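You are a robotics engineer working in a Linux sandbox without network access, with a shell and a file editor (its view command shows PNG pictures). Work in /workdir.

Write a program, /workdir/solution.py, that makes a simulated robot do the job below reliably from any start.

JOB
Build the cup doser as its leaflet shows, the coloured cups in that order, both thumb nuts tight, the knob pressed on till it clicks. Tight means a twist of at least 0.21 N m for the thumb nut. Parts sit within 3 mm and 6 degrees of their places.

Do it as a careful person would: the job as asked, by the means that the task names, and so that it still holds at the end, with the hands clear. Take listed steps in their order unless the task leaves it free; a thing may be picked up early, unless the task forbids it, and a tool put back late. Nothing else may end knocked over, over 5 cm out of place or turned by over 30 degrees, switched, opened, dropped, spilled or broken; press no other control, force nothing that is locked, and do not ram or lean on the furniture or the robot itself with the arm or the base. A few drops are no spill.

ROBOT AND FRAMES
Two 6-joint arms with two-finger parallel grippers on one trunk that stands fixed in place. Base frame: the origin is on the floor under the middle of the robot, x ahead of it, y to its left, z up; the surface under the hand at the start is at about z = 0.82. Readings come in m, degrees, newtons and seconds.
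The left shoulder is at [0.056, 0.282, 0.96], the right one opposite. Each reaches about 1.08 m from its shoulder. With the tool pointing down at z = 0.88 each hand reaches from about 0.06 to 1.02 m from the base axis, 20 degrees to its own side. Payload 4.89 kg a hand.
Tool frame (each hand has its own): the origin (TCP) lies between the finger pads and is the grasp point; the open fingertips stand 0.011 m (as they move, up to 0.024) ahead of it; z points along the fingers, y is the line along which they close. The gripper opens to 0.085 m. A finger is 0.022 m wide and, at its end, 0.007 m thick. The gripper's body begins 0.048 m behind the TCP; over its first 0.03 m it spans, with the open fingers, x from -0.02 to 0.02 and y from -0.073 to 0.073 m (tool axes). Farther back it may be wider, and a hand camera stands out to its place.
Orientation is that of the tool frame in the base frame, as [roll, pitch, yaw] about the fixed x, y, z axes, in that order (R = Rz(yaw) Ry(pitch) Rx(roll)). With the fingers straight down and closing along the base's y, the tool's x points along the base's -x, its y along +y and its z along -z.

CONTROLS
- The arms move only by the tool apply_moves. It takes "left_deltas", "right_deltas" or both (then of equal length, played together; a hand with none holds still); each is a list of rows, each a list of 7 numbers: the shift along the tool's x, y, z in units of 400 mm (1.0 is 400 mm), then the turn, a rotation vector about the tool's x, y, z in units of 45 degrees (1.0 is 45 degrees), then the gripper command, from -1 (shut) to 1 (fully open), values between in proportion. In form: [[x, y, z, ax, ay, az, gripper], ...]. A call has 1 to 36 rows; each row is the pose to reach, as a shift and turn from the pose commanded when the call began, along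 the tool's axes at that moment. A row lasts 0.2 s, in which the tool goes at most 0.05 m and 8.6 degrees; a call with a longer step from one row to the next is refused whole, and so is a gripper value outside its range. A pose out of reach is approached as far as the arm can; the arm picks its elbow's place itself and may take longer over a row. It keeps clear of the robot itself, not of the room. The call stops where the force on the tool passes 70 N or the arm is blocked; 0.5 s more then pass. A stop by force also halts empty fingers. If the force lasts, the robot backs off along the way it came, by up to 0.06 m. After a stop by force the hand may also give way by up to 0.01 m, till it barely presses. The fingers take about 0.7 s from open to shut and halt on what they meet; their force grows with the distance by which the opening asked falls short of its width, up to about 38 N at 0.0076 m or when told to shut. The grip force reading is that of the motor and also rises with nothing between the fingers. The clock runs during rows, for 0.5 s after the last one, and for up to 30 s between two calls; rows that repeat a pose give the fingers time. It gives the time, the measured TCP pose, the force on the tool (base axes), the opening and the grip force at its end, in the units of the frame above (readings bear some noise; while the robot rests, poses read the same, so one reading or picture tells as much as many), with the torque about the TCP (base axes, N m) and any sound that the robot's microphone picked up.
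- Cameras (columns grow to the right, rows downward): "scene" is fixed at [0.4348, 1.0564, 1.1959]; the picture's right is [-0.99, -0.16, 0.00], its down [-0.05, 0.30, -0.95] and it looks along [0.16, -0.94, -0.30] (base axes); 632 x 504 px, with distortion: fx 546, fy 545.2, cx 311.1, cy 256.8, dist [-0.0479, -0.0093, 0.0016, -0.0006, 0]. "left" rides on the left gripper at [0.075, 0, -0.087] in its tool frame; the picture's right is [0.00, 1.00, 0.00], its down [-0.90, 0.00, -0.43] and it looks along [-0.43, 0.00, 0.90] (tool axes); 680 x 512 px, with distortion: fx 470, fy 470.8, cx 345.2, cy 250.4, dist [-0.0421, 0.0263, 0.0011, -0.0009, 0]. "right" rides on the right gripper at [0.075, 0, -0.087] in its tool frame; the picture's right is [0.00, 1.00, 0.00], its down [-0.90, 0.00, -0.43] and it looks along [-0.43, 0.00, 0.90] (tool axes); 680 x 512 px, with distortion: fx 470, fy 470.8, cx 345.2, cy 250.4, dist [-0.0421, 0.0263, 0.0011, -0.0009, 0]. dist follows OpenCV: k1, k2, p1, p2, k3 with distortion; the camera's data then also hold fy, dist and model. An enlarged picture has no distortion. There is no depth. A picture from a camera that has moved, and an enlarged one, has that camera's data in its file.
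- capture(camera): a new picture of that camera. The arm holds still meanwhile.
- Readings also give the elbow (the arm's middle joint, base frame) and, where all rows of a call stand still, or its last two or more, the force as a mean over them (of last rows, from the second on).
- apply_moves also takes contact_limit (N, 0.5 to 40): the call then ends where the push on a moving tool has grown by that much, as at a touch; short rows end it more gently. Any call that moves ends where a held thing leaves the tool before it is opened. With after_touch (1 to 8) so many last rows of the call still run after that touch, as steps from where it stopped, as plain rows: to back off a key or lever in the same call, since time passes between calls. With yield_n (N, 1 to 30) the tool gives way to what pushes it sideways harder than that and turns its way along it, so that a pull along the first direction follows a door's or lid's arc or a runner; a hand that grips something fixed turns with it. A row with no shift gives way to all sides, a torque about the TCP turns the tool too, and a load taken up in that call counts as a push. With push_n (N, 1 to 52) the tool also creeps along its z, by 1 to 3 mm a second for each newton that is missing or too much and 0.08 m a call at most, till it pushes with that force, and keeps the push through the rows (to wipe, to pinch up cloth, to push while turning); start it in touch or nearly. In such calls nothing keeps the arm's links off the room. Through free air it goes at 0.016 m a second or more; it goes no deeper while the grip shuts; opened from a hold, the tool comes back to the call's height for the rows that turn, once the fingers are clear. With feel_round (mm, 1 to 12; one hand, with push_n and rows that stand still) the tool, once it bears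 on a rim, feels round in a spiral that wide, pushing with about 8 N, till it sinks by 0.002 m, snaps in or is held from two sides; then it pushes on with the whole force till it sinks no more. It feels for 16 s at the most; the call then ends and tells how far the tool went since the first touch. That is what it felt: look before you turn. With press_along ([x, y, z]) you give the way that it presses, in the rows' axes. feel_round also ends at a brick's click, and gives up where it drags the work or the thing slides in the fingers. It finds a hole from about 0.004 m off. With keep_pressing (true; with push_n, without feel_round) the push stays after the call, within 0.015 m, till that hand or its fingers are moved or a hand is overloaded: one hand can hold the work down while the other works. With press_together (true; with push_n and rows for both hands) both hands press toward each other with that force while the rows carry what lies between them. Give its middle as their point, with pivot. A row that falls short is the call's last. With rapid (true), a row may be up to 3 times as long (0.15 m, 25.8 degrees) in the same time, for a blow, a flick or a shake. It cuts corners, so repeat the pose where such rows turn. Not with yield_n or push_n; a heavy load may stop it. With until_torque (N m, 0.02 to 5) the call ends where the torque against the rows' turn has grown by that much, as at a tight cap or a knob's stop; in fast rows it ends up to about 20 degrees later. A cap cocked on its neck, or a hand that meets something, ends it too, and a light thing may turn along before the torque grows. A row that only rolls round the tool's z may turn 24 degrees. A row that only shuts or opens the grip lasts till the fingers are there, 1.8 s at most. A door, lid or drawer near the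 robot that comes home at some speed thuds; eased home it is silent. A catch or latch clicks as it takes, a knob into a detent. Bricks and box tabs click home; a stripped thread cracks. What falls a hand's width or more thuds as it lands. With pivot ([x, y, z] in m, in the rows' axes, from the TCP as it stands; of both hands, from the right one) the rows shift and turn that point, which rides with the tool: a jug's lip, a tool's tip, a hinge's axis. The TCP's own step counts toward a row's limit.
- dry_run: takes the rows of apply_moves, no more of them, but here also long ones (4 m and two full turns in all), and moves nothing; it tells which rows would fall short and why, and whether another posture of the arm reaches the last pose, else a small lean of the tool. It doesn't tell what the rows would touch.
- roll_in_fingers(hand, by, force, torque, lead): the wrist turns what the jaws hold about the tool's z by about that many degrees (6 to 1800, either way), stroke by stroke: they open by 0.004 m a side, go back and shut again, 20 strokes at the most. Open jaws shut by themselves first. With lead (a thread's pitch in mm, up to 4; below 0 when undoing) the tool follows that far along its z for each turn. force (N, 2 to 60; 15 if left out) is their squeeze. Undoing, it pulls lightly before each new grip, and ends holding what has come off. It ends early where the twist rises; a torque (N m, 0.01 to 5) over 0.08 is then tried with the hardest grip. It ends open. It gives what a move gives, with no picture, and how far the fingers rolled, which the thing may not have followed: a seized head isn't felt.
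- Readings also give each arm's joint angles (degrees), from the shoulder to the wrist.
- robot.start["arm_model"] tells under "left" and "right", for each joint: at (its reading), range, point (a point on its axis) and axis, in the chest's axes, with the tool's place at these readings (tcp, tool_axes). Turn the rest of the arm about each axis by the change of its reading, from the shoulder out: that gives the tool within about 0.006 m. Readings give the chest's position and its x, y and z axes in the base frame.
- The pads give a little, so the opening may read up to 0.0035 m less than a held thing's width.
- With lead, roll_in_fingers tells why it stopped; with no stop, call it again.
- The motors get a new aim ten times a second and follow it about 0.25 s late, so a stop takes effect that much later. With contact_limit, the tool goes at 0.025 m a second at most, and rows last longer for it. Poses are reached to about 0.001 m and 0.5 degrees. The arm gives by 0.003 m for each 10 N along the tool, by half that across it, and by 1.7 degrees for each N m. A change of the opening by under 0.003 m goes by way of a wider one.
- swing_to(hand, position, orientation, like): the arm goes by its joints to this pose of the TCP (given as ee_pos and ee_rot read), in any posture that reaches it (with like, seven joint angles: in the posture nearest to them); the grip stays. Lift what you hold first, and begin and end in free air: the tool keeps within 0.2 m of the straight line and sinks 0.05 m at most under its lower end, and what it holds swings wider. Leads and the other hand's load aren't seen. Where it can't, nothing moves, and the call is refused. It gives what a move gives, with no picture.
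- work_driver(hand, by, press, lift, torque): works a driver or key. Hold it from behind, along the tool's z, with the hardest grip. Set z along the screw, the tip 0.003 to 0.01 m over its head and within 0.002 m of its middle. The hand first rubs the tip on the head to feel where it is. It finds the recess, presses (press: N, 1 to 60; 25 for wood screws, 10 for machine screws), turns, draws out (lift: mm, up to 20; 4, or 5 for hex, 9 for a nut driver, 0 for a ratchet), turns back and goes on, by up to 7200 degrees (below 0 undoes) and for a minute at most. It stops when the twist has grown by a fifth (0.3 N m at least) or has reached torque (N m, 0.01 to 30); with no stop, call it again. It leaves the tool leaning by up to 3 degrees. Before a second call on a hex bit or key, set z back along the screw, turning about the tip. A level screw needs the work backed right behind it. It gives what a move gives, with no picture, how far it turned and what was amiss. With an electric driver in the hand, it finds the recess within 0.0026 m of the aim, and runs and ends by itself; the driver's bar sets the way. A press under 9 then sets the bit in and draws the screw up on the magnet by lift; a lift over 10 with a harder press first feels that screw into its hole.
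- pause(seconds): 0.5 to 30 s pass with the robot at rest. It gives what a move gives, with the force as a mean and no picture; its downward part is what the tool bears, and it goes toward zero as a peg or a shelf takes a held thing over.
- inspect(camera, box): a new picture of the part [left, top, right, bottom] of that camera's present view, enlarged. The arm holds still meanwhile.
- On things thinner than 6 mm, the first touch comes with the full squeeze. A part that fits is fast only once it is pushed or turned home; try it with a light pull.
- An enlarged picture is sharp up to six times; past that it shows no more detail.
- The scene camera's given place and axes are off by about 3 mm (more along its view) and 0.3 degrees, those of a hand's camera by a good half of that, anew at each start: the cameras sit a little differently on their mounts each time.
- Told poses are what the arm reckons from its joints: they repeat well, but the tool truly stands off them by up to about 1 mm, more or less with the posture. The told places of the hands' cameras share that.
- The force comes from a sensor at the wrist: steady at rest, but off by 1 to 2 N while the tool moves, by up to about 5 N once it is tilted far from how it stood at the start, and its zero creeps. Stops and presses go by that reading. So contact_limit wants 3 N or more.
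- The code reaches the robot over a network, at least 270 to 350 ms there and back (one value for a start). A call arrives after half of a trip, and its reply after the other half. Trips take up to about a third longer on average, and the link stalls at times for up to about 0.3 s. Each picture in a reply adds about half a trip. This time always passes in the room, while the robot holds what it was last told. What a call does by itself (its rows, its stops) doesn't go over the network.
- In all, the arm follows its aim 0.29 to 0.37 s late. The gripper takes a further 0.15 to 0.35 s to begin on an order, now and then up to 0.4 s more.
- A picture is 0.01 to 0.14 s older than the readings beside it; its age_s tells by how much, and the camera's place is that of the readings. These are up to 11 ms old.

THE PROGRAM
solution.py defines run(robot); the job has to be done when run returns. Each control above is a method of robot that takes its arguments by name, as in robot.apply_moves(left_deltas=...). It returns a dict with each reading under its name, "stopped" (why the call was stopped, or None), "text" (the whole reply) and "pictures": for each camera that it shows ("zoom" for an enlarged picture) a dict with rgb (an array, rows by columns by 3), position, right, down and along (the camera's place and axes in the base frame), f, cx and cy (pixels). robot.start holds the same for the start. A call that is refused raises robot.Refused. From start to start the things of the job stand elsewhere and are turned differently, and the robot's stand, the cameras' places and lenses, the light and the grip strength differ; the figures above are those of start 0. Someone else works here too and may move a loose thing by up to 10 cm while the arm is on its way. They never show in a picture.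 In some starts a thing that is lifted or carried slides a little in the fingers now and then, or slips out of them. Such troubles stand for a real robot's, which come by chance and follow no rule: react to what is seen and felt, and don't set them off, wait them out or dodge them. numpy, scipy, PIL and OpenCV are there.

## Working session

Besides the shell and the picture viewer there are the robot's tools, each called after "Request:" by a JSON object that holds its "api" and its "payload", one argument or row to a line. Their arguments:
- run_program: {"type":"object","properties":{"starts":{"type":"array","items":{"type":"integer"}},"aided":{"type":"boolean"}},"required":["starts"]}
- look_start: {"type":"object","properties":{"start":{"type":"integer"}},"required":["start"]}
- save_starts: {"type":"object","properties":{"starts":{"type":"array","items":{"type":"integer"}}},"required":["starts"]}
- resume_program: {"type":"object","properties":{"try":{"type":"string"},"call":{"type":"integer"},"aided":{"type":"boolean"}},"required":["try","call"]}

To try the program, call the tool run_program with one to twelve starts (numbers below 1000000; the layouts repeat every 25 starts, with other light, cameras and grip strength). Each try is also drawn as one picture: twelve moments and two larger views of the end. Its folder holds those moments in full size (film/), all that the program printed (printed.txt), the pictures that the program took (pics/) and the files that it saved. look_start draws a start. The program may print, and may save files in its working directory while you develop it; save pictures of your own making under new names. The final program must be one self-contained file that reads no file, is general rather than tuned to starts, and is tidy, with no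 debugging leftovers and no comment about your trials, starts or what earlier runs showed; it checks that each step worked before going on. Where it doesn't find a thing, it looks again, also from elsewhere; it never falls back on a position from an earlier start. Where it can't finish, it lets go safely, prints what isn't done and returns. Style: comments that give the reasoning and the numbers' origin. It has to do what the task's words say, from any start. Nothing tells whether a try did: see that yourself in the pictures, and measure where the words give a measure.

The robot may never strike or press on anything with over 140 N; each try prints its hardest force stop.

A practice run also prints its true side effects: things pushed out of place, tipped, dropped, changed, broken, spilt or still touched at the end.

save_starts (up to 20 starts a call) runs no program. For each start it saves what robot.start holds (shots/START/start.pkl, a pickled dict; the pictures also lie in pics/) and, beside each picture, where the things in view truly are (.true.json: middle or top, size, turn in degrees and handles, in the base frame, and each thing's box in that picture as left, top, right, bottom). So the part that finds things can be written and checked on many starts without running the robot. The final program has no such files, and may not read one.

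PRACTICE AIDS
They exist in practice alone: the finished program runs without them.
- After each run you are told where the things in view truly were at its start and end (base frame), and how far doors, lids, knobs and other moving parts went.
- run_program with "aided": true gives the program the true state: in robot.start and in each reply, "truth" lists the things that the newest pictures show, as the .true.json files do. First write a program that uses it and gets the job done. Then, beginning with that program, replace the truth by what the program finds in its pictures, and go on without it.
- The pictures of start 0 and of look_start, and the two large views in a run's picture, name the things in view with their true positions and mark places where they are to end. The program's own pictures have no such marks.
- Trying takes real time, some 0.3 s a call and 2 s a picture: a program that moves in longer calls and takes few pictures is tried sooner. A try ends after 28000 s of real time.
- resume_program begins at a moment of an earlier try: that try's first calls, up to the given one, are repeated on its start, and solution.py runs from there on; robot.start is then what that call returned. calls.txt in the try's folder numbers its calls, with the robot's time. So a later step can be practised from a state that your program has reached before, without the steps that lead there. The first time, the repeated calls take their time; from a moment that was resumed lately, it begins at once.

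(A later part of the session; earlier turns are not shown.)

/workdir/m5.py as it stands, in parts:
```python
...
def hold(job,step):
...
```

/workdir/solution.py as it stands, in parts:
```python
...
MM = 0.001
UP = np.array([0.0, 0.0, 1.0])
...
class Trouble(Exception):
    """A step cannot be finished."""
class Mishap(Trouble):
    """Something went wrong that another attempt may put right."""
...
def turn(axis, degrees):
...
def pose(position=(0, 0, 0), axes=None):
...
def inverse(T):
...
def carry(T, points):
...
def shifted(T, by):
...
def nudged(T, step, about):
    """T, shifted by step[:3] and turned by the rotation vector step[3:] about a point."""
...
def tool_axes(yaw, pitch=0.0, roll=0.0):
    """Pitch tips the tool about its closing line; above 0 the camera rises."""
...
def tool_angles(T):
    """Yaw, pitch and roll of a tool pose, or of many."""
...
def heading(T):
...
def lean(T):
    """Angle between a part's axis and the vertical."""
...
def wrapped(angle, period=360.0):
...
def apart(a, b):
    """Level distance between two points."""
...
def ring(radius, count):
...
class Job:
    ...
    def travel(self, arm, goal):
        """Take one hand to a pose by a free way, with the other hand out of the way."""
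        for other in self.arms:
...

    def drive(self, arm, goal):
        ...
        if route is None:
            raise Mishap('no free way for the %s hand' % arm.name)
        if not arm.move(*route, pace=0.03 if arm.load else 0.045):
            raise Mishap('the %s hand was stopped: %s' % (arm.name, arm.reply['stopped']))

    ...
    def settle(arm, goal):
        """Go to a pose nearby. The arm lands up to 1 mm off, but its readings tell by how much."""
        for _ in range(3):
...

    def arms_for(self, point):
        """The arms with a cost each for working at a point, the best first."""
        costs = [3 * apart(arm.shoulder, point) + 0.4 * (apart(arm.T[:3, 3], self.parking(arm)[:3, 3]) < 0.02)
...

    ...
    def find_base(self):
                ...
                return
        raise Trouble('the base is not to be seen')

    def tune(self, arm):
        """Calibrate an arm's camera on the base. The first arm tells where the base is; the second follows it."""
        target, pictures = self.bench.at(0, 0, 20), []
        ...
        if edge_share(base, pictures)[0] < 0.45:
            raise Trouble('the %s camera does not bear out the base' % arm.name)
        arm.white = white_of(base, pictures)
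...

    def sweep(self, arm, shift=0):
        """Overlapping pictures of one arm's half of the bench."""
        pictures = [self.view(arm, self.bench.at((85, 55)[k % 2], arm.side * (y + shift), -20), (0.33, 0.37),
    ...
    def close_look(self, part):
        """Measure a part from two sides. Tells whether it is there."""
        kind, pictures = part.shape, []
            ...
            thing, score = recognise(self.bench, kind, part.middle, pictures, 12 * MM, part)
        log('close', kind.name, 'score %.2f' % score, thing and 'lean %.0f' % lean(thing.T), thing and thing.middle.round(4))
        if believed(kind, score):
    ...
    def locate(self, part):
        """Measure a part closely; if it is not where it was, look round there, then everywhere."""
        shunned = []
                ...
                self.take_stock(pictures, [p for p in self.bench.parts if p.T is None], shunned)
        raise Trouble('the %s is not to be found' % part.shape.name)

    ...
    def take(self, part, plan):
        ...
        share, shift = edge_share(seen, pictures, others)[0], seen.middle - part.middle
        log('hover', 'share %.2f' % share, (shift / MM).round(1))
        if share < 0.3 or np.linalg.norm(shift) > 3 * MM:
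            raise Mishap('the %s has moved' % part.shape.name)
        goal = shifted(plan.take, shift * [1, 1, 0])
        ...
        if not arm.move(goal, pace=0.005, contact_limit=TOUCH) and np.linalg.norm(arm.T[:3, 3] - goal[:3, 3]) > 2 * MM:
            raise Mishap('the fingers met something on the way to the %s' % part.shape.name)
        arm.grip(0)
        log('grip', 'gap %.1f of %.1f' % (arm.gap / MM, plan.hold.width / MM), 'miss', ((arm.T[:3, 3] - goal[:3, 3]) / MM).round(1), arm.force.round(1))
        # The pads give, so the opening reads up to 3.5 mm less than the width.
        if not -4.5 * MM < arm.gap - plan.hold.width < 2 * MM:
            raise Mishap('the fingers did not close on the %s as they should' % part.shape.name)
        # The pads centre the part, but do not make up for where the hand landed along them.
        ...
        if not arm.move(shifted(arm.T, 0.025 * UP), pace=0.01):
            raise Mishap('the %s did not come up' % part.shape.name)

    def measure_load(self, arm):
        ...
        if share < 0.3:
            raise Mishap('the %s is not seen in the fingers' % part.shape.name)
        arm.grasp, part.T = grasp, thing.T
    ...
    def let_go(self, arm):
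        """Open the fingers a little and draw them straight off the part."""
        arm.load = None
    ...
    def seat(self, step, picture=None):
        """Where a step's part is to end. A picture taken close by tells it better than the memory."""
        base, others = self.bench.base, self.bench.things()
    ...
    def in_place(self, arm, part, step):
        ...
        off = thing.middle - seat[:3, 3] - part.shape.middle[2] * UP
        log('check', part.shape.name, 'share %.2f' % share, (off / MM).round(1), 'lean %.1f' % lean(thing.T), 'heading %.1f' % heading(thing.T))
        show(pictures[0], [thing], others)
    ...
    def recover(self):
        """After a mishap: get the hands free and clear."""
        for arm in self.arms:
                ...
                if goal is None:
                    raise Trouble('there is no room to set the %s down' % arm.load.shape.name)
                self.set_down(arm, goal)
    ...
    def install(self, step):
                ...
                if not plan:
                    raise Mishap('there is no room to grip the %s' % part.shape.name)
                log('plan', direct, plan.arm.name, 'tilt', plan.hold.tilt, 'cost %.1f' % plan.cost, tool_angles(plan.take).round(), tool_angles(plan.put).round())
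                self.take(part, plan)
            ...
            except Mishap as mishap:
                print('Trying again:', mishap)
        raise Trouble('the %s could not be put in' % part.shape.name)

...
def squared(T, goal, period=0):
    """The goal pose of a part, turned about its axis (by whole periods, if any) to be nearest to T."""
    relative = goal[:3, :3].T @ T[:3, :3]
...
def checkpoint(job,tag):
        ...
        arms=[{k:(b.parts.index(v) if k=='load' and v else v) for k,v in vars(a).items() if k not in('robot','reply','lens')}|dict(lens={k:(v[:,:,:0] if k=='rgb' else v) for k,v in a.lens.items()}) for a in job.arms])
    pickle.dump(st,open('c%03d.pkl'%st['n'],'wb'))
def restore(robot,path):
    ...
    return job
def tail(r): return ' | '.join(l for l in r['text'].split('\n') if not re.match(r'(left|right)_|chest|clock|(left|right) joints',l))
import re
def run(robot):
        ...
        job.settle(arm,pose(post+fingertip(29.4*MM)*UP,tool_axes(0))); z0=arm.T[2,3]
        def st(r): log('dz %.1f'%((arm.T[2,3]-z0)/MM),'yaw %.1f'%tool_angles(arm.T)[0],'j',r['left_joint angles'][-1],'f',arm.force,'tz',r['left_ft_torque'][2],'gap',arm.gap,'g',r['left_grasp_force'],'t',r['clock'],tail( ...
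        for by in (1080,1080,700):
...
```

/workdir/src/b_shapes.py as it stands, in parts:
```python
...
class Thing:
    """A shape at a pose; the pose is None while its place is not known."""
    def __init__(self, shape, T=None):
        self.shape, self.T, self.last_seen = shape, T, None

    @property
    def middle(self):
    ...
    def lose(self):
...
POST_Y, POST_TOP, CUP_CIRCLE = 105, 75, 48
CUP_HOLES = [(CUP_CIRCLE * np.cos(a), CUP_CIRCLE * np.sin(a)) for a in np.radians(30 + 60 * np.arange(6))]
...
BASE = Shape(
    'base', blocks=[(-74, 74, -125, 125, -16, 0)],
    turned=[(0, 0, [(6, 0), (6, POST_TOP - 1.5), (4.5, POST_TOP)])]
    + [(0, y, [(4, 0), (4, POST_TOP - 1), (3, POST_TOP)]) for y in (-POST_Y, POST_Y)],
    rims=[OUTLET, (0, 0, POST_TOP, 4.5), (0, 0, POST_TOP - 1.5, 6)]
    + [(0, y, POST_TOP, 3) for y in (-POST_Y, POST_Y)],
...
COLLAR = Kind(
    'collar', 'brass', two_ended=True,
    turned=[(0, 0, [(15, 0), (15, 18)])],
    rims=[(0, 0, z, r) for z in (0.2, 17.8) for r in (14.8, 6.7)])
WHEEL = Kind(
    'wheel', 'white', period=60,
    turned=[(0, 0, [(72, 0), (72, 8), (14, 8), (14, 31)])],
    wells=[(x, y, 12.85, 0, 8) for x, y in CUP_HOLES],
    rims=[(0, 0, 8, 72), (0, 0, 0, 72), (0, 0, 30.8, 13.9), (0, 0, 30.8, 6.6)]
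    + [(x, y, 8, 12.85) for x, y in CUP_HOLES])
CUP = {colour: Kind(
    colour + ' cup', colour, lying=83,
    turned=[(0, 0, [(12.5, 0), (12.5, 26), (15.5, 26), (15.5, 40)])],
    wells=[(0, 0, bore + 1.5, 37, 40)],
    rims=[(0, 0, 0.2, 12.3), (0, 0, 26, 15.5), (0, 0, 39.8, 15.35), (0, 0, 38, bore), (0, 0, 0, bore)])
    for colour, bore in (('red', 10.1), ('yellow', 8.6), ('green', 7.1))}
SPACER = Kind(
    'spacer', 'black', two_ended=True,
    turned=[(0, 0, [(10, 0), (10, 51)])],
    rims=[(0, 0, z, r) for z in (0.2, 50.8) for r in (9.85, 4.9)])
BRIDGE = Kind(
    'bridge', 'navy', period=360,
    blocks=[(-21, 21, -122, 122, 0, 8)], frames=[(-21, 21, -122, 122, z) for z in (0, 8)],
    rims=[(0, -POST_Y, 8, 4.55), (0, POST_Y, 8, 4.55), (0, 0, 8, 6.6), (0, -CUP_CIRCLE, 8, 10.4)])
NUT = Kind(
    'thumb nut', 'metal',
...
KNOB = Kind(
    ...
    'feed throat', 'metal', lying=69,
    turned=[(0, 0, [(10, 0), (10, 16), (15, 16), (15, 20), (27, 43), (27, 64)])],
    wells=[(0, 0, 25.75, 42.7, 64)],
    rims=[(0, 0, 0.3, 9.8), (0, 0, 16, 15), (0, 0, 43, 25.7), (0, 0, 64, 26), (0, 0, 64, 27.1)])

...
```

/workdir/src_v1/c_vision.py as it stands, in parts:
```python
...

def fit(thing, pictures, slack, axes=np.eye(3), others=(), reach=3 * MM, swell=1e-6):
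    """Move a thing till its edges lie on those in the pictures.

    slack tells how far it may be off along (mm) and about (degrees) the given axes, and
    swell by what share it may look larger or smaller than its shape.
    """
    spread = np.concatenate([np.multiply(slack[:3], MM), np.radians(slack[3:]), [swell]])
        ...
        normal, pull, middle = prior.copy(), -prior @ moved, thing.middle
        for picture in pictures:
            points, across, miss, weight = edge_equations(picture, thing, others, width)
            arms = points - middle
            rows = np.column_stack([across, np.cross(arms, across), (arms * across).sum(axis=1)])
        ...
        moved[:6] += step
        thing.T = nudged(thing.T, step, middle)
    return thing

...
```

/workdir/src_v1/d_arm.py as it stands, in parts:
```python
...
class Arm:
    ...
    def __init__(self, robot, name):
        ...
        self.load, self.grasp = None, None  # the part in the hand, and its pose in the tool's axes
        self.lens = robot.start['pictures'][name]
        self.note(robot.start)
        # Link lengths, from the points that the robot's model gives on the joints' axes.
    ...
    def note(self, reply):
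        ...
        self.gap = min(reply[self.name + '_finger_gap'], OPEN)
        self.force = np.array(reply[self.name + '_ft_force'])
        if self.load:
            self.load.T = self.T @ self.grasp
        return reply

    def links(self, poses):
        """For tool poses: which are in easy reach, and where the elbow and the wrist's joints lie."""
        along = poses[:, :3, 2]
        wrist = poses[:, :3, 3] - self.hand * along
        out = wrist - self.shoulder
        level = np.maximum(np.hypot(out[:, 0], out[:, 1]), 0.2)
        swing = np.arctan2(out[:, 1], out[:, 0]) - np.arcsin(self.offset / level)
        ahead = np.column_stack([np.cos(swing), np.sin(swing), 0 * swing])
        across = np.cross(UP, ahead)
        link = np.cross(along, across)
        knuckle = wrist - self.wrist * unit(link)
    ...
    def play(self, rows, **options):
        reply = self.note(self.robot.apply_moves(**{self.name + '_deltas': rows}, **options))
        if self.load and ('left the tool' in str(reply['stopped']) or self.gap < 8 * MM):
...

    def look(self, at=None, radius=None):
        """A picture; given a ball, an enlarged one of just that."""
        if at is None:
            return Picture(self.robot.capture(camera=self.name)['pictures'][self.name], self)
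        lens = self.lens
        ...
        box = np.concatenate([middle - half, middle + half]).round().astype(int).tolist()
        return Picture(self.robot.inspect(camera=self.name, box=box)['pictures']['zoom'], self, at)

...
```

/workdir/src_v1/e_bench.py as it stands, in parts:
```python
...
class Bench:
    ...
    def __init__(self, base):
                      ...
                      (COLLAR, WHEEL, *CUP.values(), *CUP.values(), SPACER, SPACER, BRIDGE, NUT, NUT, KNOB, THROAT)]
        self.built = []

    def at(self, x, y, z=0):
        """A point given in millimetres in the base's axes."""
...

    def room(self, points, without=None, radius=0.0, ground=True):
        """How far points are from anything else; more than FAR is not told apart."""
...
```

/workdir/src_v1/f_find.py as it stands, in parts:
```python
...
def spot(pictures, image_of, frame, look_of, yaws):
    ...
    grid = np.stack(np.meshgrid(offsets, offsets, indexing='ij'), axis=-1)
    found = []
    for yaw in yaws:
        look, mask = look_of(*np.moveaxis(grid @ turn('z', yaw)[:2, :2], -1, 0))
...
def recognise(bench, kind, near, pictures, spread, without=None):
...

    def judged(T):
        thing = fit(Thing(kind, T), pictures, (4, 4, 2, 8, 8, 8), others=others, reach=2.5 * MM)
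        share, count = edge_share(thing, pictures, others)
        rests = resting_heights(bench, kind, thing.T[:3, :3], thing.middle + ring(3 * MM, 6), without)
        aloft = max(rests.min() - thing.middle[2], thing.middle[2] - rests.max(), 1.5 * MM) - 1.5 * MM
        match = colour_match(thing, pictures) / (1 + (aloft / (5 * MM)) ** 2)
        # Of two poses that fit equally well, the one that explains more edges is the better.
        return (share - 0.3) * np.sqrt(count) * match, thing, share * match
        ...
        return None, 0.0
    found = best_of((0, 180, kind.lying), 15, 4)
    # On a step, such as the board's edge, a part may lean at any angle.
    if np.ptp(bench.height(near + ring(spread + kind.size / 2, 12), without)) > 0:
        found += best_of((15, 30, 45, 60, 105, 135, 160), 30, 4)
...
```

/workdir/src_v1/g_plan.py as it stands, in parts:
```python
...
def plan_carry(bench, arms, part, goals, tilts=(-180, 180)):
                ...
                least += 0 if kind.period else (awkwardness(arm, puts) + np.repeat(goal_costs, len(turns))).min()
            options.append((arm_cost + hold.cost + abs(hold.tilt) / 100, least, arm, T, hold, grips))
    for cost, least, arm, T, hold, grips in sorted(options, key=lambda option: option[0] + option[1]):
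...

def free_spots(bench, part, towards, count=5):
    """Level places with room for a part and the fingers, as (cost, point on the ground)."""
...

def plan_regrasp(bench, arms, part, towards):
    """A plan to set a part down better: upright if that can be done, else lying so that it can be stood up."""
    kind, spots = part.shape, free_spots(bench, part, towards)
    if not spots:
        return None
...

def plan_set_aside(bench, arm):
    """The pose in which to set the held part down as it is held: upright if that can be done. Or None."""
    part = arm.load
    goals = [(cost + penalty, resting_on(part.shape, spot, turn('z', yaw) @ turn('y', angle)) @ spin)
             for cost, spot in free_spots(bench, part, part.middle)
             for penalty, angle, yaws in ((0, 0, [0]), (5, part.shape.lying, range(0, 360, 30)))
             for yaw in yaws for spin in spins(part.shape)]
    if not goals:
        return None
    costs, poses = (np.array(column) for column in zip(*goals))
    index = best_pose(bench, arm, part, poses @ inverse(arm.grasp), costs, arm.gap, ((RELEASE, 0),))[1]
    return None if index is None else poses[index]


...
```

```bash
cd /workdir && python3 - <<'E'
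def sub(path, a, b, n=1):
    s=open(path).read(); assert s.count(a)>=1, (path,a); open(path,'w').write(s.replace(a,b,n))
sub('src/b_shapes.py', """(15, 20), (27, 43), (27, 64)])],
    wells=[(0, 0, 25.75, 42.7, 64)],
    rims=[(0, 0, 0.3, 9.8), (0, 0, 16, 15), (0, 0, 43, 25.7), (0, 0, 64, 26), (0, 0, 64, 27.1)])""",
"""(15, 20.4), (26.6, 43), (26.6, 64)])],
    wells=[(0, 0, 25.75, 44.5, 64)],
    rims=[(0, 0, 0.3, 9.7), (0, 0, 16, 15), (0, 0, 44.8, 25.3), (0, 0, 64, 25.7), (0, 0, 64, 27)])""")

# fit with riders
sub('src/c_vision.py', '''def fit(thing, pictures, slack, axes=np.eye(3), others=(), reach=3 * MM, swell=1e-6):
    """Move a thing till its edges lie on those in the pictures.

    slack tells how far it may be off along (mm) and about (degrees) the given axes, and
    swell by what share it may look larger or smaller than its shape.
    """''', '''def fit(thing, pictures, slack, axes=np.eye(3), others=(), reach=3 * MM, swell=1e-6, riders=()):
    """Move a thing till its edges lie on those in the pictures.

    slack tells how far it may be off along (mm) and about (degrees) the given axes, and
    swell by what share it may look larger or smaller than its shape. Riders move with it.
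    """''')
sub('src/c_vision.py', '''        for picture in pictures:
            points, across, miss, weight = edge_equations(picture, thing, others, width)
            arms = points - middle''', '''        for picture, body in itertools.product(pictures, (thing, *riders)):
            points, across, miss, weight = edge_equations(picture, body, others, width)
            arms = points - middle''')
sub('src/c_vision.py', '''        thing.T = nudged(thing.T, step, middle)
    return thing''', '''        for body in (thing, *riders):
            body.T = nudged(body.T, step, middle)
    return thing''')

# arm
sub('src/d_arm.py', """        self.lens = robot.start['pictures'][name]
""", """        self.heard = ''  # the sounds picked up during its calls
        self.lens = robot.start['pictures'][name]
""")
sub('src/d_arm.py', """        self.force = np.array(reply[self.name + '_ft_force'])
        if self.load:
            self.load.T = self.T @ self.grasp
        return reply
""", """        self.force = np.array(reply[self.name + '_ft_force'])
        self.twist = reply[self.name + '_ft_torque'][2]
        self.last_joint = reply[self.name + '_joint angles'][-1]
        if self.load:
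            self.load.T = self.T @ self.grasp
        return reply

    def call(self, control, **arguments):
        try:
            reply = getattr(self.robot, control)(**arguments)
        except self.robot.Refused as refusal:
            raise Mishap('%s was refused: %s' % (control, refusal))
        self.heard += str(reply.get('heard') or '')
        return reply
""")
sub('src/d_arm.py', "self.note(self.robot.apply_moves(**{self.name + '_deltas': rows}, **options))", "self.note(self.call('apply_moves', **{self.name + '_deltas': rows}, **options))")
sub('src/d_arm.py', "self.robot.capture(camera=self.name)", "self.call('capture', camera=self.name)")
sub('src/d_arm.py', "self.robot.inspect(camera=self.name, box=box)", "self.call('inspect', camera=self.name, box=box)")
sub('src/d_arm.py', '''    def look(self, at=None, radius=None):''', '''    def screw(self, degrees, lead):
        """Roll what stands between the fingers clockwise. Tells whether the twist rose."""
        before = self.last_joint
        # Up to 0.08 N m the robot keeps to its light grip.
        reply = self.note(self.call('roll_in_fingers', hand=self.name, by=degrees, torque=0.08, lead=lead))
        log('roll', reply['fingers rolled'], reply['stopped'], self.force, self.last_joint)
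        # The wrist ends wound up, maybe by more than half a turn, so its joint tells the way back.
        self.opening, back = self.gap, self.last_joint - before
        self.play([self.row(self.T @ pose(axes=turn('z', angle)), self.T)
                   for angle in np.linspace(0, back, int(abs(back) / 8) + 2)[1:]])
        return bool(reply['stopped'])

    def look(self, at=None, radius=None):''')

# perches
sub('src/e_bench.py', """        self.built = []
""", """        self.built = []
        self.perches = []  # poses on pins and in holes in which the part being fitted may have come to rest
""")
sub('src/e_bench.py', """    def room(self, points,""", """    def loose(self):
        return [part for part in self.parts if part not in self.built]

    def room(self, points,""")
sub('src/f_find.py', """    def judged(T):
        thing = fit(Thing(kind, T), pictures, (4, 4, 2, 8, 8, 8), others=others, reach=2.5 * MM)
        share, count = edge_share(thing, pictures, others)
        rests = resting_heights(bench, kind, thing.T[:3, :3], thing.middle + ring(3 * MM, 6), without)
        aloft = max(rests.min() - thing.middle[2], thing.middle[2] - rests.max(), 1.5 * MM) - 1.5 * MM
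        match = colour_match(thing, pictures) / (1 + (aloft / (5 * MM)) ** 2)
""", """    def judged(T, perched=False):
        thing = fit(Thing(kind, T), pictures, (4, 4, 2, 8, 8, 8), others=others, reach=2.5 * MM)
        share, count = edge_share(thing, pictures, others)
        rests = resting_heights(bench, kind, thing.T[:3, :3], thing.middle + ring(3 * MM, 6), without)
        aloft = max(rests.min() - thing.middle[2], thing.middle[2] - rests.max(), 1.5 * MM) - 1.5 * MM
        match = colour_match(thing, pictures) / (1 if perched else 1 + (aloft / (5 * MM)) ** 2)
""")
sub('src/f_find.py', """    found = best_of((0, 180, kind.lying), 15, 4)
""", """    found = best_of((0, 180, kind.lying), 15, 4)
    found += [judged(T, True) for shape, T in bench.perches if shape is kind and apart(T[:3, 3], near) < spread + 0.03]
""")

# plans: shun what has failed
sub('src/g_plan.py', """            options.append((arm_cost + hold.cost + abs(hold.tilt) / 100, least, arm, T, hold, grips))""",
"""            shunned = sum(failed is arm and abs(tilt - hold.tilt) < 15 for failed, tilt in part.failures)
            options.append((arm_cost + hold.cost + abs(hold.tilt) / 100 + 0.7 * shunned, least, arm, T, hold, grips))""")
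sub('src/b_shapes.py', """        self.shape, self.T, self.last_seen = shape, T, None
""", """        self.shape, self.T, self.last_seen = shape, T, None
        self.failures = []  # the arms and tilts with which handling it went wrong
""")
sub('src/g_plan.py', '''def plan_set_aside(bench, arm):
    """The pose in which to set the held part down as it is held: upright if that can be done. Or None."""
    part = arm.load
    goals = [(cost + penalty, resting_on(part.shape, spot, turn('z', yaw) @ turn('y', angle)) @ spin)
             for cost, spot in free_spots(bench, part, part.middle)
             for penalty, angle, yaws in ((0, 0, [0]), (5, part.shape.lying, range(0, 360, 30)))
             for yaw in yaws for spin in spins(part.shape)]
    if not goals:
        return None
    costs, poses = (np.array(column) for column in zip(*goals))
    index = best_pose(bench, arm, part, poses @ inverse(arm.grasp), costs, arm.gap, ((RELEASE, 0),))[1]
    return None if index is None else poses[index]
''', '''def plan_put(bench, arm, goals):
    """Of some (cost, pose) goals for the held part, the best one that has room as it is held. Or None."""
    if not goals:
        return None
    kind = arm.load.shape
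    turns = [pose(axes=turn('z', angle)) for angle in range(0, 360, kind.period or 10)]
    costs, poses = (np.array(column) for column in zip(*[(cost, T @ spin) for cost, T in goals for spin in turns]))
    index = best_pose(bench, arm, arm.load, poses @ inverse(arm.grasp), costs, arm.gap, ((RELEASE, 0),))[1]
    return None if index is None else poses[index]


def plan_set_aside(bench, arm):
    """The pose in which to set the held part down: upright if that can be done. Or None."""
    kind = arm.load.shape
    return plan_put(bench, arm, [
        (cost + (angle > 0) * 5, resting_on(kind, spot, turn('z', yaw) @ turn('y', angle)))
        for cost, spot in free_spots(bench, arm.load, arm.load.middle)
        for angle in ([0] if kind.period else [0, kind.lying]) for yaw in range(0, 360, 30 if angle else 360)])
''')
E
cat > src/h_job.py <<'E'
# ---------------------------------------------------------------- the job

class Step:
    """A part's place in the doser (mm, in the base's axes) and how it gets there.

    entry: the height at which it meets its pin or hole
    proud: how far above its place it comes to rest before it is screwed or pressed home
    tilts: the angles that the hand may have to its axis
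    """

    def __init__(self, kind, x, y, z, entry=POST_TOP, proud=0, tilts=(-30, 20)):
        self.kind, self.place, self.tilts = kind, np.array([x, y, z]) * MM, tilts
        self.rise, self.proud = (entry - z) * MM, proud * MM


# The leaflet's panels in their order. The heights add up from the parts: collar 18, spacer 51, bridge 8.
PANELS = [
    [Step(COLLAR, 0, 0, 0)],
    [Step(WHEEL, 0, 0, 18)],
    [Step(CUP[colour], x, y, 0, entry=26) for colour, (x, y) in zip(('red', 'green', 'yellow') * 2, CUP_HOLES)],
    [Step(SPACER, 0, y, 0) for y in (POST_Y, -POST_Y)],
    [Step(BRIDGE, 0, 0, 51)],
    [Step(NUT, 0, y, 59, proud=7.4) for y in (POST_Y, -POST_Y)],
    [Step(KNOB, 0, 0, 60, proud=1.5, tilts=(-20, 10))],
    # Unless the hand leans, the throat's bowl hides its spigot from the camera.
    [Step(THROAT, 0, -CUP_CIRCLE, 43, entry=59, tilts=(-30, -20))]]

TOUCH = 8  # N; well over the 2 N that the sensor is off by on the move
TIGHT = 0.21  # N m, as the job asks
LEAD = 1.25  # mm a turn, of the posts' M8 thread
SURE = {'metal': 0.3, 'black': 0.4}  # how well a part must match to be believed; coloured ones need 0.45


def believed(kind, score):
    return score > SURE.get(kind.colour, 0.45)


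def squared(T, goal, period=0):
    """The goal pose of a part, turned about its axis (by whole periods, if any) to be nearest to T."""
    relative = goal[:3, :3].T @ T[:3, :3]
    spin = np.degrees(np.arctan2(relative[1, 0] - relative[0, 1], relative[0, 0] + relative[1, 1]))
    return goal @ pose(axes=turn('z', period * round(spin / period) if period else spin))


def close_to(T, goal, distance, degrees):
    miss = inverse(goal) @ T
    return (np.linalg.norm(miss[:3, 3]) < distance
            and Rotation.from_matrix(miss[:3, :3]).magnitude() < np.radians(degrees))


class Job:
    def __init__(self, robot):
        self.arms = [Arm(robot, 'left'), Arm(robot, 'right')]
        self.bench = None
        self.todo = [step for panel in PANELS for step in panel]

    # ------------------------------------------------------------ moving about

    @staticmethod
    def parking(arm):
        return pose([0.38, arm.side * 0.5, 1.18], tool_axes(0))

    def parked(self, arm):
        return apart(arm.T[:3, 3], self.parking(arm)[:3, 3]) < 0.02

    def travel(self, arm, goal):
        """Take one hand to a pose by a free way, with the other hand out of the way."""
        for other in self.arms:
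            if other is not arm and not self.parked(other):
                self.drive(other, self.parking(other))
        self.drive(arm, goal)

    def drive(self, arm, goal):
        route = plan_route(self.bench, arm, goal)
        if route is None:
            raise Mishap('no free way for the %s hand' % arm.name)
        if not arm.move(*route, pace=0.03 if arm.load else 0.045):
            raise Mishap('the %s hand was stopped: %s' % (arm.name, arm.reply['stopped']))

    @staticmethod
    def settle(arm, goal):
        """Go to a pose nearby. The arm lands up to 1 mm off, but its readings tell by how much."""
        for _ in range(3):
            if not arm.move(goal, pace=0.01):
                raise Mishap('the %s hand was stopped: %s' % (arm.name, arm.reply['stopped']))
            if close_to(arm.T, goal, 0.25 * MM, 0.17):
                break

    @staticmethod
    def feel_to(arm, goal):
        """Go slowly to a pose where the fingers have little room."""
        if not arm.move(goal, pace=0.005, contact_limit=TOUCH) and not close_to(arm.T, goal, 2 * MM, 2):
            raise Mishap('the fingers met something')

    def arms_for(self, point):
        """The arms with a cost each for working at a point, the best first."""
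        return sorted([(3 * apart(arm.shoulder, point) + 0.4 * self.parked(arm), arm) for arm in self.arms],
                      key=lambda item: item[0])

    def view(self, arm, target, distances, yaws, pitches, radius=None):
        """A list of one picture of a target, from the first of the given viewpoints that has room; or of none."""
        poses = np.array([viewpoint(target, distance, yaw, pitch)
                          for distance in distances for yaw in yaws for pitch in pitches])
        free = (self.bench.arm_room(arm, poses) > 0.015) & (self.bench.finger_room(poses, OPEN) > 0.015)
        if not free.any():
            return []
        arm.opening = OPEN
        self.travel(arm, poses[free.argmax()])
        return [arm.look(target, radius) if radius else arm.look()]

    def two_views(self, target, distances, radius=None):
        """Pictures of a target from two sides, at about a right angle."""
        arm = self.arms_for(target)[0][1]
        first = 1 if tool_angles(arm.T)[0] > 0 else -1
        return [picture for side in (first, -first) for picture in self.view(
            arm, target, distances, side * np.array([50, 35, 65, 20, 85, 5]), (-10, -18, 0, -28), radius)]

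    # ------------------------------------------------------------ looking

    def find_base(self):
        left, right = self.arms
        right.move(self.parking(right))
        level = pose([0.6, 0.1, 0.82 - BENCH_Z * MM])  # the bench is at about 0.82
        for x, y in ((0.5, 0.12), (0.6, 0.12), (0.5, 0.3), (0.5, -0.1), (0.4, 0.12)):
            left.move(pose([x, y, 1.2], tool_axes(0)))
            pictures = [left.look()]
            base = Thing(BASE, spot(pictures, lambda p: p.tone, level, base_look, range(-12, 13, 4)))
            fit(base, pictures, (10, 10, 3, 0.05, 0.05, 5), reach=6 * MM)
            if edge_share(base, pictures)[0] > 0.4:
                self.bench = Bench(base)
                return
        raise Trouble('the base is not to be seen')

    def tune(self, arm):
        """Calibrate an arm's camera on the base. The first arm tells where the base is; the second follows it."""
        target, pictures = self.bench.at(0, 0, 20), []
        for yaw, pitch, distance in ((0, 10, 0.3), (-80, 0, 0.27), (0, -15, 0.25), (80, 0, 0.27)):
            pictures += self.view(arm, target, [distance], [yaw * arm.side, yaw * arm.side / 2], [pitch])
        base = Thing(BASE, self.bench.base.T)
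        calibrate(arm, base, pictures)
        log('tuned', '%.2f' % edge_share(base, pictures)[0], base.T[:3, 3].round(4))
        if edge_share(base, pictures)[0] < 0.4:
            raise Trouble('the %s camera does not bear out the base' % arm.name)
        arm.white = white_of(base, pictures)
        if arm is self.arms[0]:
            self.bench = Bench(base)
        else:
            arm.bias = self.bench.base.T[:3, 3] - base.T[:3, 3]
            arm.note(arm.reply)

    def sweep(self, arm, shift=0):
        """Overlapping pictures of one arm's half of the bench."""
        return [picture for k, y in enumerate(range(100, 600, 95)) for picture in self.view(
            arm, self.bench.at((85, 55)[k % 2], arm.side * (y + shift), -20), (0.33, 0.37),
            (90 * arm.side, 60 * arm.side), (14, 0))]

    def take_stock(self, pictures, shunned=()):
        """Forget the loose parts that the pictures do not bear out, and find what they show of the lost ones."""
        bench = self.bench
        for part in bench.loose():
            if part.T is not None:
                others = bench.things(part)
                thing = fit(Thing(part.shape, part.T), pictures, (2, 2, 1, 2, 2, 2), others=others)
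                share, count = edge_share(thing, pictures, others)
                if count > 30 and share < 0.3:
                    part.lose()
        # Plain colours first: what is known is left out of the search for the rest.
        for kind in (WHEEL, BRIDGE, *CUP.values(), KNOB, COLLAR, SPACER, THROAT, NUT):
            wanted = [part for part in bench.parts if part.shape is kind and part.T is None]
            if not wanted:
                continue
            if kind.period:
                found = [find_flat(bench, kind, pictures)]
            else:
                places = suspects(bench, kind, pictures, len(wanted) + (6 if kind.colour == 'metal' else 3))
                found = [recognise(bench, kind, place, pictures, 0.75 * kind.size + 4 * MM) for place in places]
            for thing, score in sorted(found, key=lambda item: -item[1]):
                log('stock', kind.name, '%.2f' % score, thing and thing.middle.round(3), thing and '%.0f' % lean(thing.T))
                if wanted and believed(kind, score + 0.08):  # a close look will judge more strictly
                    taken = [other.middle for other in bench.things() if other.shape.size < 0.06]
                    if kind.period or all(np.linalg.norm(thing.middle - p) > 18 * MM for p in [*taken, *shunned]):
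                        part = min(wanted, key=lambda p: 1 if p.last_seen is None else apart(p.last_seen, thing.middle))
                        part.T = thing.T
                        wanted.remove(part)

    def close_look(self, part):
        """Measure a part from two sides. Tells whether it is there."""
        kind, others = part.shape, self.bench.things(part)
        if kind.period:
            pictures = self.two_views(part.middle, (0.3, 0.34))
            thing = fit(Thing(kind, part.T), pictures, (6, 6, 3, 3, 3, 4), others=others, reach=5 * MM)
            score = edge_share(thing, pictures, others)[0]
        else:
            pictures = self.two_views(part.middle, (0.24, 0.29), 0.06)
            thing, score = recognise(self.bench, kind, part.middle, pictures, 12 * MM, part)
        log('close', kind.name, 'score %.2f' % score, thing and 'lean %.0f' % lean(thing.T), thing and thing.middle.round(4))
        show(pictures, [thing], others)
        if believed(kind, score):
            part.T = thing.T
        return believed(kind, score)

    def locate(self, part):
        """Measure a part closely; if it is not where it was, look round there, then everywhere."""
        shunned = []
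        for attempt in range(6):
            if part.T is not None:
                if self.close_look(part):
                    return
                part.lose()
                shunned += [part.last_seen] * (attempt > 0)
            if attempt < 2 and part.last_seen is not None:
                arm = self.arms_for(part.last_seen)[0][1]
                target = np.array([*part.last_seen[:2], self.bench.at(0, 0)[2]])
                self.take_stock([picture for yaw in (70, 0, -70) for picture in self.view(
                    arm, target, (0.36, 0.32), (yaw, 0.6 * yaw), (10, 0, -12))], shunned)
            if part.T is None:
                self.take_stock([picture for arm in self.arms for picture in self.sweep(arm, -30 * (attempt % 3))],
                                shunned)
        raise Trouble('the %s is not to be found' % part.shape.name)

    # ------------------------------------------------------------ handling

    def grasp(self, part, plan):
        arm, others = plan.arm, self.bench.things(part)
        arm.opening, part.T = plan.opening, plan.start
        self.travel(arm, shifted(plan.take, 0.05 * way_in(plan.take)))
        # Someone may have moved it meanwhile.
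        pictures = [arm.look()]
        seen = fit(Thing(part.shape, part.T), pictures, (2, 2, 0.3, 0.5, 0.5, 0.5), others=others)
        share, shift = edge_share(seen, pictures, others)[0], seen.middle - part.middle
        log('hover', 'share %.2f' % share, (shift / MM).round(1))
        show(pictures, [seen], others)
        if share < 0.3 or np.linalg.norm(shift) > 3 * MM:
            raise Mishap('the %s has moved' % part.shape.name)
        goal = shifted(plan.take, shift * [1, 1, 0])
        arm.move(shifted(goal, 0.03 * way_in(goal)), pace=0.015)
        self.feel_to(arm, goal)
        arm.grip(0)
        log('grip', 'gap %.1f of %.1f' % (arm.gap / MM, plan.hold.width / MM), 'miss', ((arm.T[:3, 3] - goal[:3, 3]) / MM).round(1), arm.force.round(1), arm.reply[arm.name + '_grasp_force'])
        # The pads give, so the opening reads up to 3.5 mm less than the width.
        if not -4.5 * MM < arm.gap - plan.hold.width < 2 * MM:
            raise Mishap('the fingers did not close on the %s as they should' % part.shape.name)
        # The pads centre the part, but do not make up for where the hand landed along them.
        arm.load, arm.grasp = part, shifted(inverse(plan.take) @ part.T, (inverse(arm.T) @ goal)[:3, 3] * [1, 0, 1])

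    def lift(self, arm):
        """Raise the held part straight up, off any pin and out of any hole."""
        part, rises = arm.load, np.arange(0.025, 0.11, 0.01)
        skin = carry(part.T, part.shape.skin)
        clear = self.bench.room(skin + rises[:, None, None] * UP, part).min(axis=1) > 6 * MM
        if not arm.move(shifted(arm.T, rises[clear.argmax()] * UP), pace=0.01):
            raise Mishap('the %s did not come up' % part.shape.name)

    def measure_load(self, arm):
        """Measure how the part sits in the fingers, for it may have slid. Gives the picture, if that shows it."""
        part, picture = arm.load, arm.look()
        others, axes = self.bench.things(part), arm.T[:3, :3]
        pads = carry(arm.T, [0, 0, fingertip(arm.gap) - 8 * MM])

        def tried(x, z, swivel):
            start = nudged(part.T, np.concatenate([axes @ [x, 0, z] * MM, np.radians(swivel) * axes[:, 1]]), pads)
            # The pads hold it centred and square; it can only slide and swivel between them.
            spin = 0.3 if part.shape is BRIDGE else 3
            # One view cannot tell nearer from larger, so the grip, not the apparent size, has to give the distance.
            thing = fit(Thing(part.shape, start), [picture], (0.6, 1, 1.2, 0.4, 2, spin), axes, others, swell=0.04)
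            return edge_share(thing, [picture], others)[0], thing

        share, thing = tried(0, 0, 0)
        if share < 0.6:
            found = [tried(x, z, swivel) for x in (-5, 0, 5) for z in (-4, 0, 4, 8) for swivel in (-14, 0, 14)]
            share, thing = max([(share + 0.05, thing), *found], key=lambda item: item[0])
        log('in hand', 'share %.2f' % share, (axes.T @ (thing.middle - part.middle) / MM).round(1), (axes.T @ Rotation.from_matrix(thing.T[:3, :3] @ part.T[:3, :3].T).as_rotvec(degrees=True)).round(1))
        show([picture], [thing], others)
        if share < 0.3:
            return None
        arm.grasp, part.T = inverse(arm.T) @ thing.T, thing.T
        return picture

    @staticmethod
    def let_go(arm):
        """Open the fingers a little and draw them straight off the part."""
        arm.load = None
        arm.grip(arm.gap + 2 * MM + RELEASE)
        arm.move(shifted(arm.T, 0.045 * way_in(arm.T)), pace=0.015)

    def set_down(self, arm, goal):
        part = arm.load
        self.travel(arm, shifted(goal @ inverse(arm.grasp), 0.03 * UP))
        if self.measure_load(arm):
            goal = squared(part.T, goal)
            arm.move(shifted(goal @ inverse(arm.grasp), 8 * MM * UP), pace=0.01)
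        arm.move(shifted(arm.T, (goal[2, 3] - part.T[2, 3] - 5 * MM) * UP), pace=0.003, contact_limit=4)
        log('down', arm.reply['stopped'] and 'touch', ((part.T[:3, 3] - goal[:3, 3]) / MM).round(1), arm.force.round(1))
        self.let_go(arm)

    def recover(self):
        """After a mishap: get the hands free and clear."""
        for arm in self.arms:
            if arm.load:
                self.lift(arm)
                goal = plan_set_aside(self.bench, arm)
                if goal is None:
                    raise Trouble('there is no room to set the %s down' % arm.load.shape.name)
                self.set_down(arm, goal)
            elif arm.T[2, 3] < self.bench.at(0, 0, 130)[2]:
                if arm.opening == 0 and arm.gap > 4 * MM:
                    arm.grip(arm.gap + 2 * MM + RELEASE)
                arm.move(shifted(arm.T, 0.05 * way_in(arm.T)), pace=0.015)

    # ------------------------------------------------------------ building

    def built(self, *kinds):
        return [part for part in self.bench.built if part.shape in kinds]

    def askew(self, kind):
        """By how much the wheel or the bridge is turned from its place."""
        return wrapped(heading(self.built(kind)[0].T) - heading(self.bench.base.T), kind.period)

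    def about_spindle(self, degrees):
        return self.bench.base.T @ pose(axes=turn('z', degrees)) @ inverse(self.bench.base.T)

    def read_wheel(self, pictures):
        """Measure how the wheel stands with its cups; it turns freely."""
        turning = self.built(WHEEL, *CUP.values())
        rest = [thing for thing in self.bench.things() if thing not in turning]

        def tried(angle):
            things = [Thing(part.shape, self.about_spindle(angle) @ part.T) for part in turning]
            fit(things[0], pictures, (0.7, 0.7, 0.5, 0.2, 0.2, 3), others=rest + things, reach=2.5 * MM,
                riders=things[1:])
            shares, counts = zip(*(edge_share(thing, pictures, rest + things) for thing in things))
            return np.dot(shares, counts) / max(sum(counts), 1), things

        share, things = tried(0)
        if share < 0.5:
            share, things = max([(share + 0.1, things), *map(tried, range(-28, 29, 4))], key=lambda item: item[0])
        for part, thing in zip(turning, things):
            part.T = thing.T
        log('wheel', ((things[0].T[:3, 3] - self.bench.base.T[:3, 3]) / MM).round(2), 'askew %.2f' % self.askew(WHEEL), 'share %.2f' % share)

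    def seat(self, step, picture=None):
        """Where a step's part is to end. A picture taken close by tells it better than the memory."""
        base, others = Thing(BASE, self.bench.base.T), self.bench.things()[1:]
        carrier = WHEEL if step.kind in CUP.values() else BRIDGE if step.kind is THROAT else None
        if not carrier:
            if picture:
                fit(base, [picture], (0.6, 0.6, 0.5, 0.02, 0.02, 0.05), others=others, reach=1.5 * MM)
                log('base', ((base.T[:3, 3] - self.bench.base.T[:3, 3]) / MM).round(2), '%.2f %d' % edge_share(base, [picture], others))
            return base.T @ pose(step.place)
        thing = self.built(carrier)[0]
        if picture and carrier is WHEEL:
            self.read_wheel([picture])
        elif picture:
            fit(thing, [picture], (0.7, 0.7, 0.5, 0.2, 0.2, 0.3), others=others, reach=2 * MM)
        frame = pose([*thing.T[:2, 3], base.T[2, 3]], turn('z', heading(base.T) + self.askew(carrier)))
        return frame @ pose(step.place)

    def on_seat(self, part, step, proud):
        """Is a part, as last measured, in its place or at most so proud of it? The job allows 3 mm and 6 degrees."""
        kind, seat = part.shape, self.seat(step)
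        off = part.middle - carry(seat, kind.middle)
        upright = lean(part.T) < 5 or (kind.two_ended and lean(part.T) > 175)
        square = kind is not BRIDGE or abs(wrapped(heading(part.T) - heading(seat))) < 5
        return upright and square and np.hypot(*off[:2]) < 2.5 * MM and -2.5 * MM < off[2] < proud + 2.5 * MM

    def seen_on_seat(self, arm, part, step, proud):
        """Does a picture from where the hand is show a part in its place, or so proud of it?"""
        pictures, others = [arm.look()], self.bench.things(part)
        thing = Thing(part.shape, shifted(squared(part.T, self.seat(step), part.shape.period), proud * UP))
        fit(thing, pictures, (0.7, 0.7, 2, 1, 1, 2), others=others)
        share = edge_share(thing, pictures, others)[0]
        log('check', part.shape.name, 'share %.2f' % share, ((thing.middle - carry(self.seat(step), part.shape.middle)) / MM).round(1), 'lean %.1f' % lean(thing.T))
        show(pictures, [thing], others)
        return share > 0.35 and self.on_seat(thing, step, proud)

    def put_in(self, arm, put, step):
        """Lower the held part onto its pin or into its hole, till it is felt and seen to rest there."""
        part = arm.load
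        for _ in range(4):
            self.travel(arm, shifted(put, (step.rise + 0.022) * UP))
            picture = self.measure_load(arm)
            if not picture:
                raise Mishap('the %s is not seen in the fingers' % part.shape.name)
            goal = squared(part.T, self.seat(step, picture), part.shape.period)
            if not close_to(goal @ inverse(arm.grasp), put, 5 * MM, 6):  # it has slid, so the hand needs other room
                goal = plan_put(self.bench, arm, [(0, goal)])
                if goal is None:
                    break
                put = goal @ inverse(arm.grasp)
                continue

            def lowered():
                # The arm gives 3 mm for 10 N, so aiming 2 mm too deep presses only lightly.
                arm.move(shifted(arm.T, (goal[2, 3] - part.T[2, 3] - 2 * MM) * UP), pace=0.005, contact_limit=TOUCH)
                log('lowered', arm.reply['stopped'] and 'touch', ((part.T[:3, 3] - goal[:3, 3]) / MM).round(1), arm.force.round(1), arm.heard)
                return part.T[2, 3] - goal[2, 3] < step.proud + 2.5 * MM

            self.settle(arm, shifted(goal @ inverse(arm.grasp), (step.rise + 4 * MM) * UP))
            down = lowered()
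            if not down:
                arm.play([arm.row(arm.T, arm.T)] * 3, push_n=TOUCH, feel_round=3,
                         press_along=(arm.T[:3, :3].T @ -UP).tolist())
                log('felt', tail(arm.reply), ((part.T[:3, 3] - goal[:3, 3]) / MM).round(1), arm.force.round(1))
                down = lowered()
            if down and self.seen_on_seat(arm, part, step, step.proud):
                return
            arm.move(shifted(arm.T, (goal[2, 3] + step.rise + 0.022 - part.T[2, 3]) * UP), pace=0.01)
        raise Mishap('the %s does not go in' % part.shape.name)

    def come_over(self, tool, opening):
        """Bring the hand that reaches it best to 20 mm above a tool pose."""
        arm = next((arm for _, arm in self.arms_for(tool[:3, 3]) if arm.reaches(tool)), None)
        if arm is None:
            raise Trouble('the doser is out of reach')
        arm.opening = opening
        self.travel(arm, shifted(tool, 0.02 * UP))
        return arm

    def tighten(self, nut, step):
        """Run a nut down its thread with a light grip, then twist it tight with the hardest."""
        width = np.ptp(NUT.hull[:, 0])
        # Each spell of three turns takes the fingertips from 7 mm to 3 mm above the bridge.
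        tool = pose(self.seat(step)[:3, 3] + (7 * MM + fingertip(width)) * UP, tool_axes(0))
        arm = self.come_over(tool, width + 14 * MM)
        self.feel_to(arm, tool)
        for _ in range(6):
            self.settle(arm, tool)
            if not arm.screw(1080, LEAD) or not self.seen_on_seat(arm, nut, step, 0):
                continue
            self.settle(arm, shifted(tool, -3 * MM * UP))
            zero, twists = arm.twist, [0]
            arm.grip(0)
            # The twist grows by about 0.01 N m a degree till the pads ride over a corner. It is read
            # at rest, and counts only when two readings bear it out.
            while len(twists) < 20 and min(twists[-2:]) < 1.3 * TIGHT:
                arm.move(arm.T @ pose(axes=turn('z', 4)))
                twists.append(arm.twist - zero)
            log('twists', np.round(twists, 2), arm.reply[arm.name + '_grasp_force'], arm.heard)
            arm.grip(width + 14 * MM)
            if sorted(twists)[-2] > 1.1 * TIGHT:
                arm.move(shifted(arm.T, 0.04 * UP), pace=0.015)
                return
        raise Mishap('the thumb nut does not get tight')

    def press(self, knob, step):
        """Press the knob home with the shut fingertips, unless it has clicked already."""
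        if any('snap' in arm.heard or 'click' in arm.heard for arm in self.arms):
            return
        tool = pose(self.seat(step)[:3, 3] + (KNOB.height + fingertip(0)) * UP, tool_axes(0))
        arm = self.come_over(tool, 0)
        arm.move(shifted(tool, -0.01 * UP), pace=0.003, contact_limit=25)  # its catch takes at about 5 N
        log('pressed', arm.reply['stopped'] and 'touch', ((arm.T[:3, 3] - tool[:3, 3]) / MM).round(1), arm.force.round(1), arm.heard)
        arm.move(shifted(tool, 0.03 * UP), pace=0.01)
        arm.grip(OPEN)
        if not self.seen_on_seat(arm, knob, step, 0):
            raise Mishap('the knob is not home')

    def make_room(self, part):
        """Move a loose neighbour away from a part that cannot be gripped."""
        neighbours = [other for other in self.bench.loose()
                      if other is not part and other.T is not None and not other.shape.period]
        for other in sorted(neighbours, key=lambda other: apart(other.middle, part.middle)):
            if apart(other.middle, part.middle) < 0.13:
                self.locate(other)
                plan = plan_regrasp(self.bench, self.arms_for(other.middle), other, other.middle, part.middle)
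                if plan:
                    return self.shift(other, plan)
        raise Trouble('there is no room to grip the %s' % part.shape.name)

    def shift(self, part, plan):
        log('shift', part.shape.name, plan.arm.name, 'tilt', plan.hold.tilt, 'cost %.1f' % plan.cost, tool_angles(plan.take).round(), tool_angles(plan.put).round(), 'to', plan.goal[:3, 3].round(3), 'lean %.0f' % lean(plan.goal))
        self.grasp(part, plan)
        self.lift(plan.arm)
        self.set_down(plan.arm, plan.goal)

    def bring(self, part, step):
        """Bring a part to its seat, or else set it down better. Tells whether it is on its seat."""
        arms, seat = self.arms_for(part.middle), self.seat(step)
        plan = plan_carry(self.bench, arms, part, [(0, seat)], step.tilts)
        if not plan:
            plan = plan_regrasp(self.bench, arms, part, seat[:3, 3])
            if plan:
                part.failures.append((plan.arm, plan.hold.tilt))
                self.shift(part, plan)
            else:
                self.make_room(part)
            return False
        arm = plan.arm
        log('plan', arm.name, 'tilt', plan.hold.tilt, 'cost %.1f' % plan.cost, tool_angles(plan.take).round(), tool_angles(plan.put).round())
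        part.failures.append((arm, plan.hold.tilt))  # should another attempt be needed, it is to differ
        for hand in self.arms:
            hand.heard = ''
        self.grasp(part, plan)
        self.lift(arm)
        self.put_in(arm, plan.put, step)
        self.let_go(arm)
        return self.seen_on_seat(arm, part, step, step.proud)

    def install(self, step, panel):
        kind, seat = step.kind, self.seat(step)
        part = min((part for part in self.bench.loose() if part.shape is kind),
                   key=lambda part: np.inf if part.T is None else apart(part.middle, seat[:3, 3]))
        self.bench.perches = [(kind, shifted(self.seat(other), share * other.proud * UP))
                              for other in panel if other in self.todo for share in ((0, 0.5, 1) if kind is NUT else [0])]
        upset = False
        for _ in range(12):
            try:
                if upset:
                    self.recover()
                    upset = False
                if part.T is None and part.last_seen is not None and apart(part.last_seen, seat[:3, 3]) < 0.02:
                    part.T = seat  # it may have fallen into place
                self.locate(part)
                if self.on_seat(part, step, step.proud) or self.bring(part, step):
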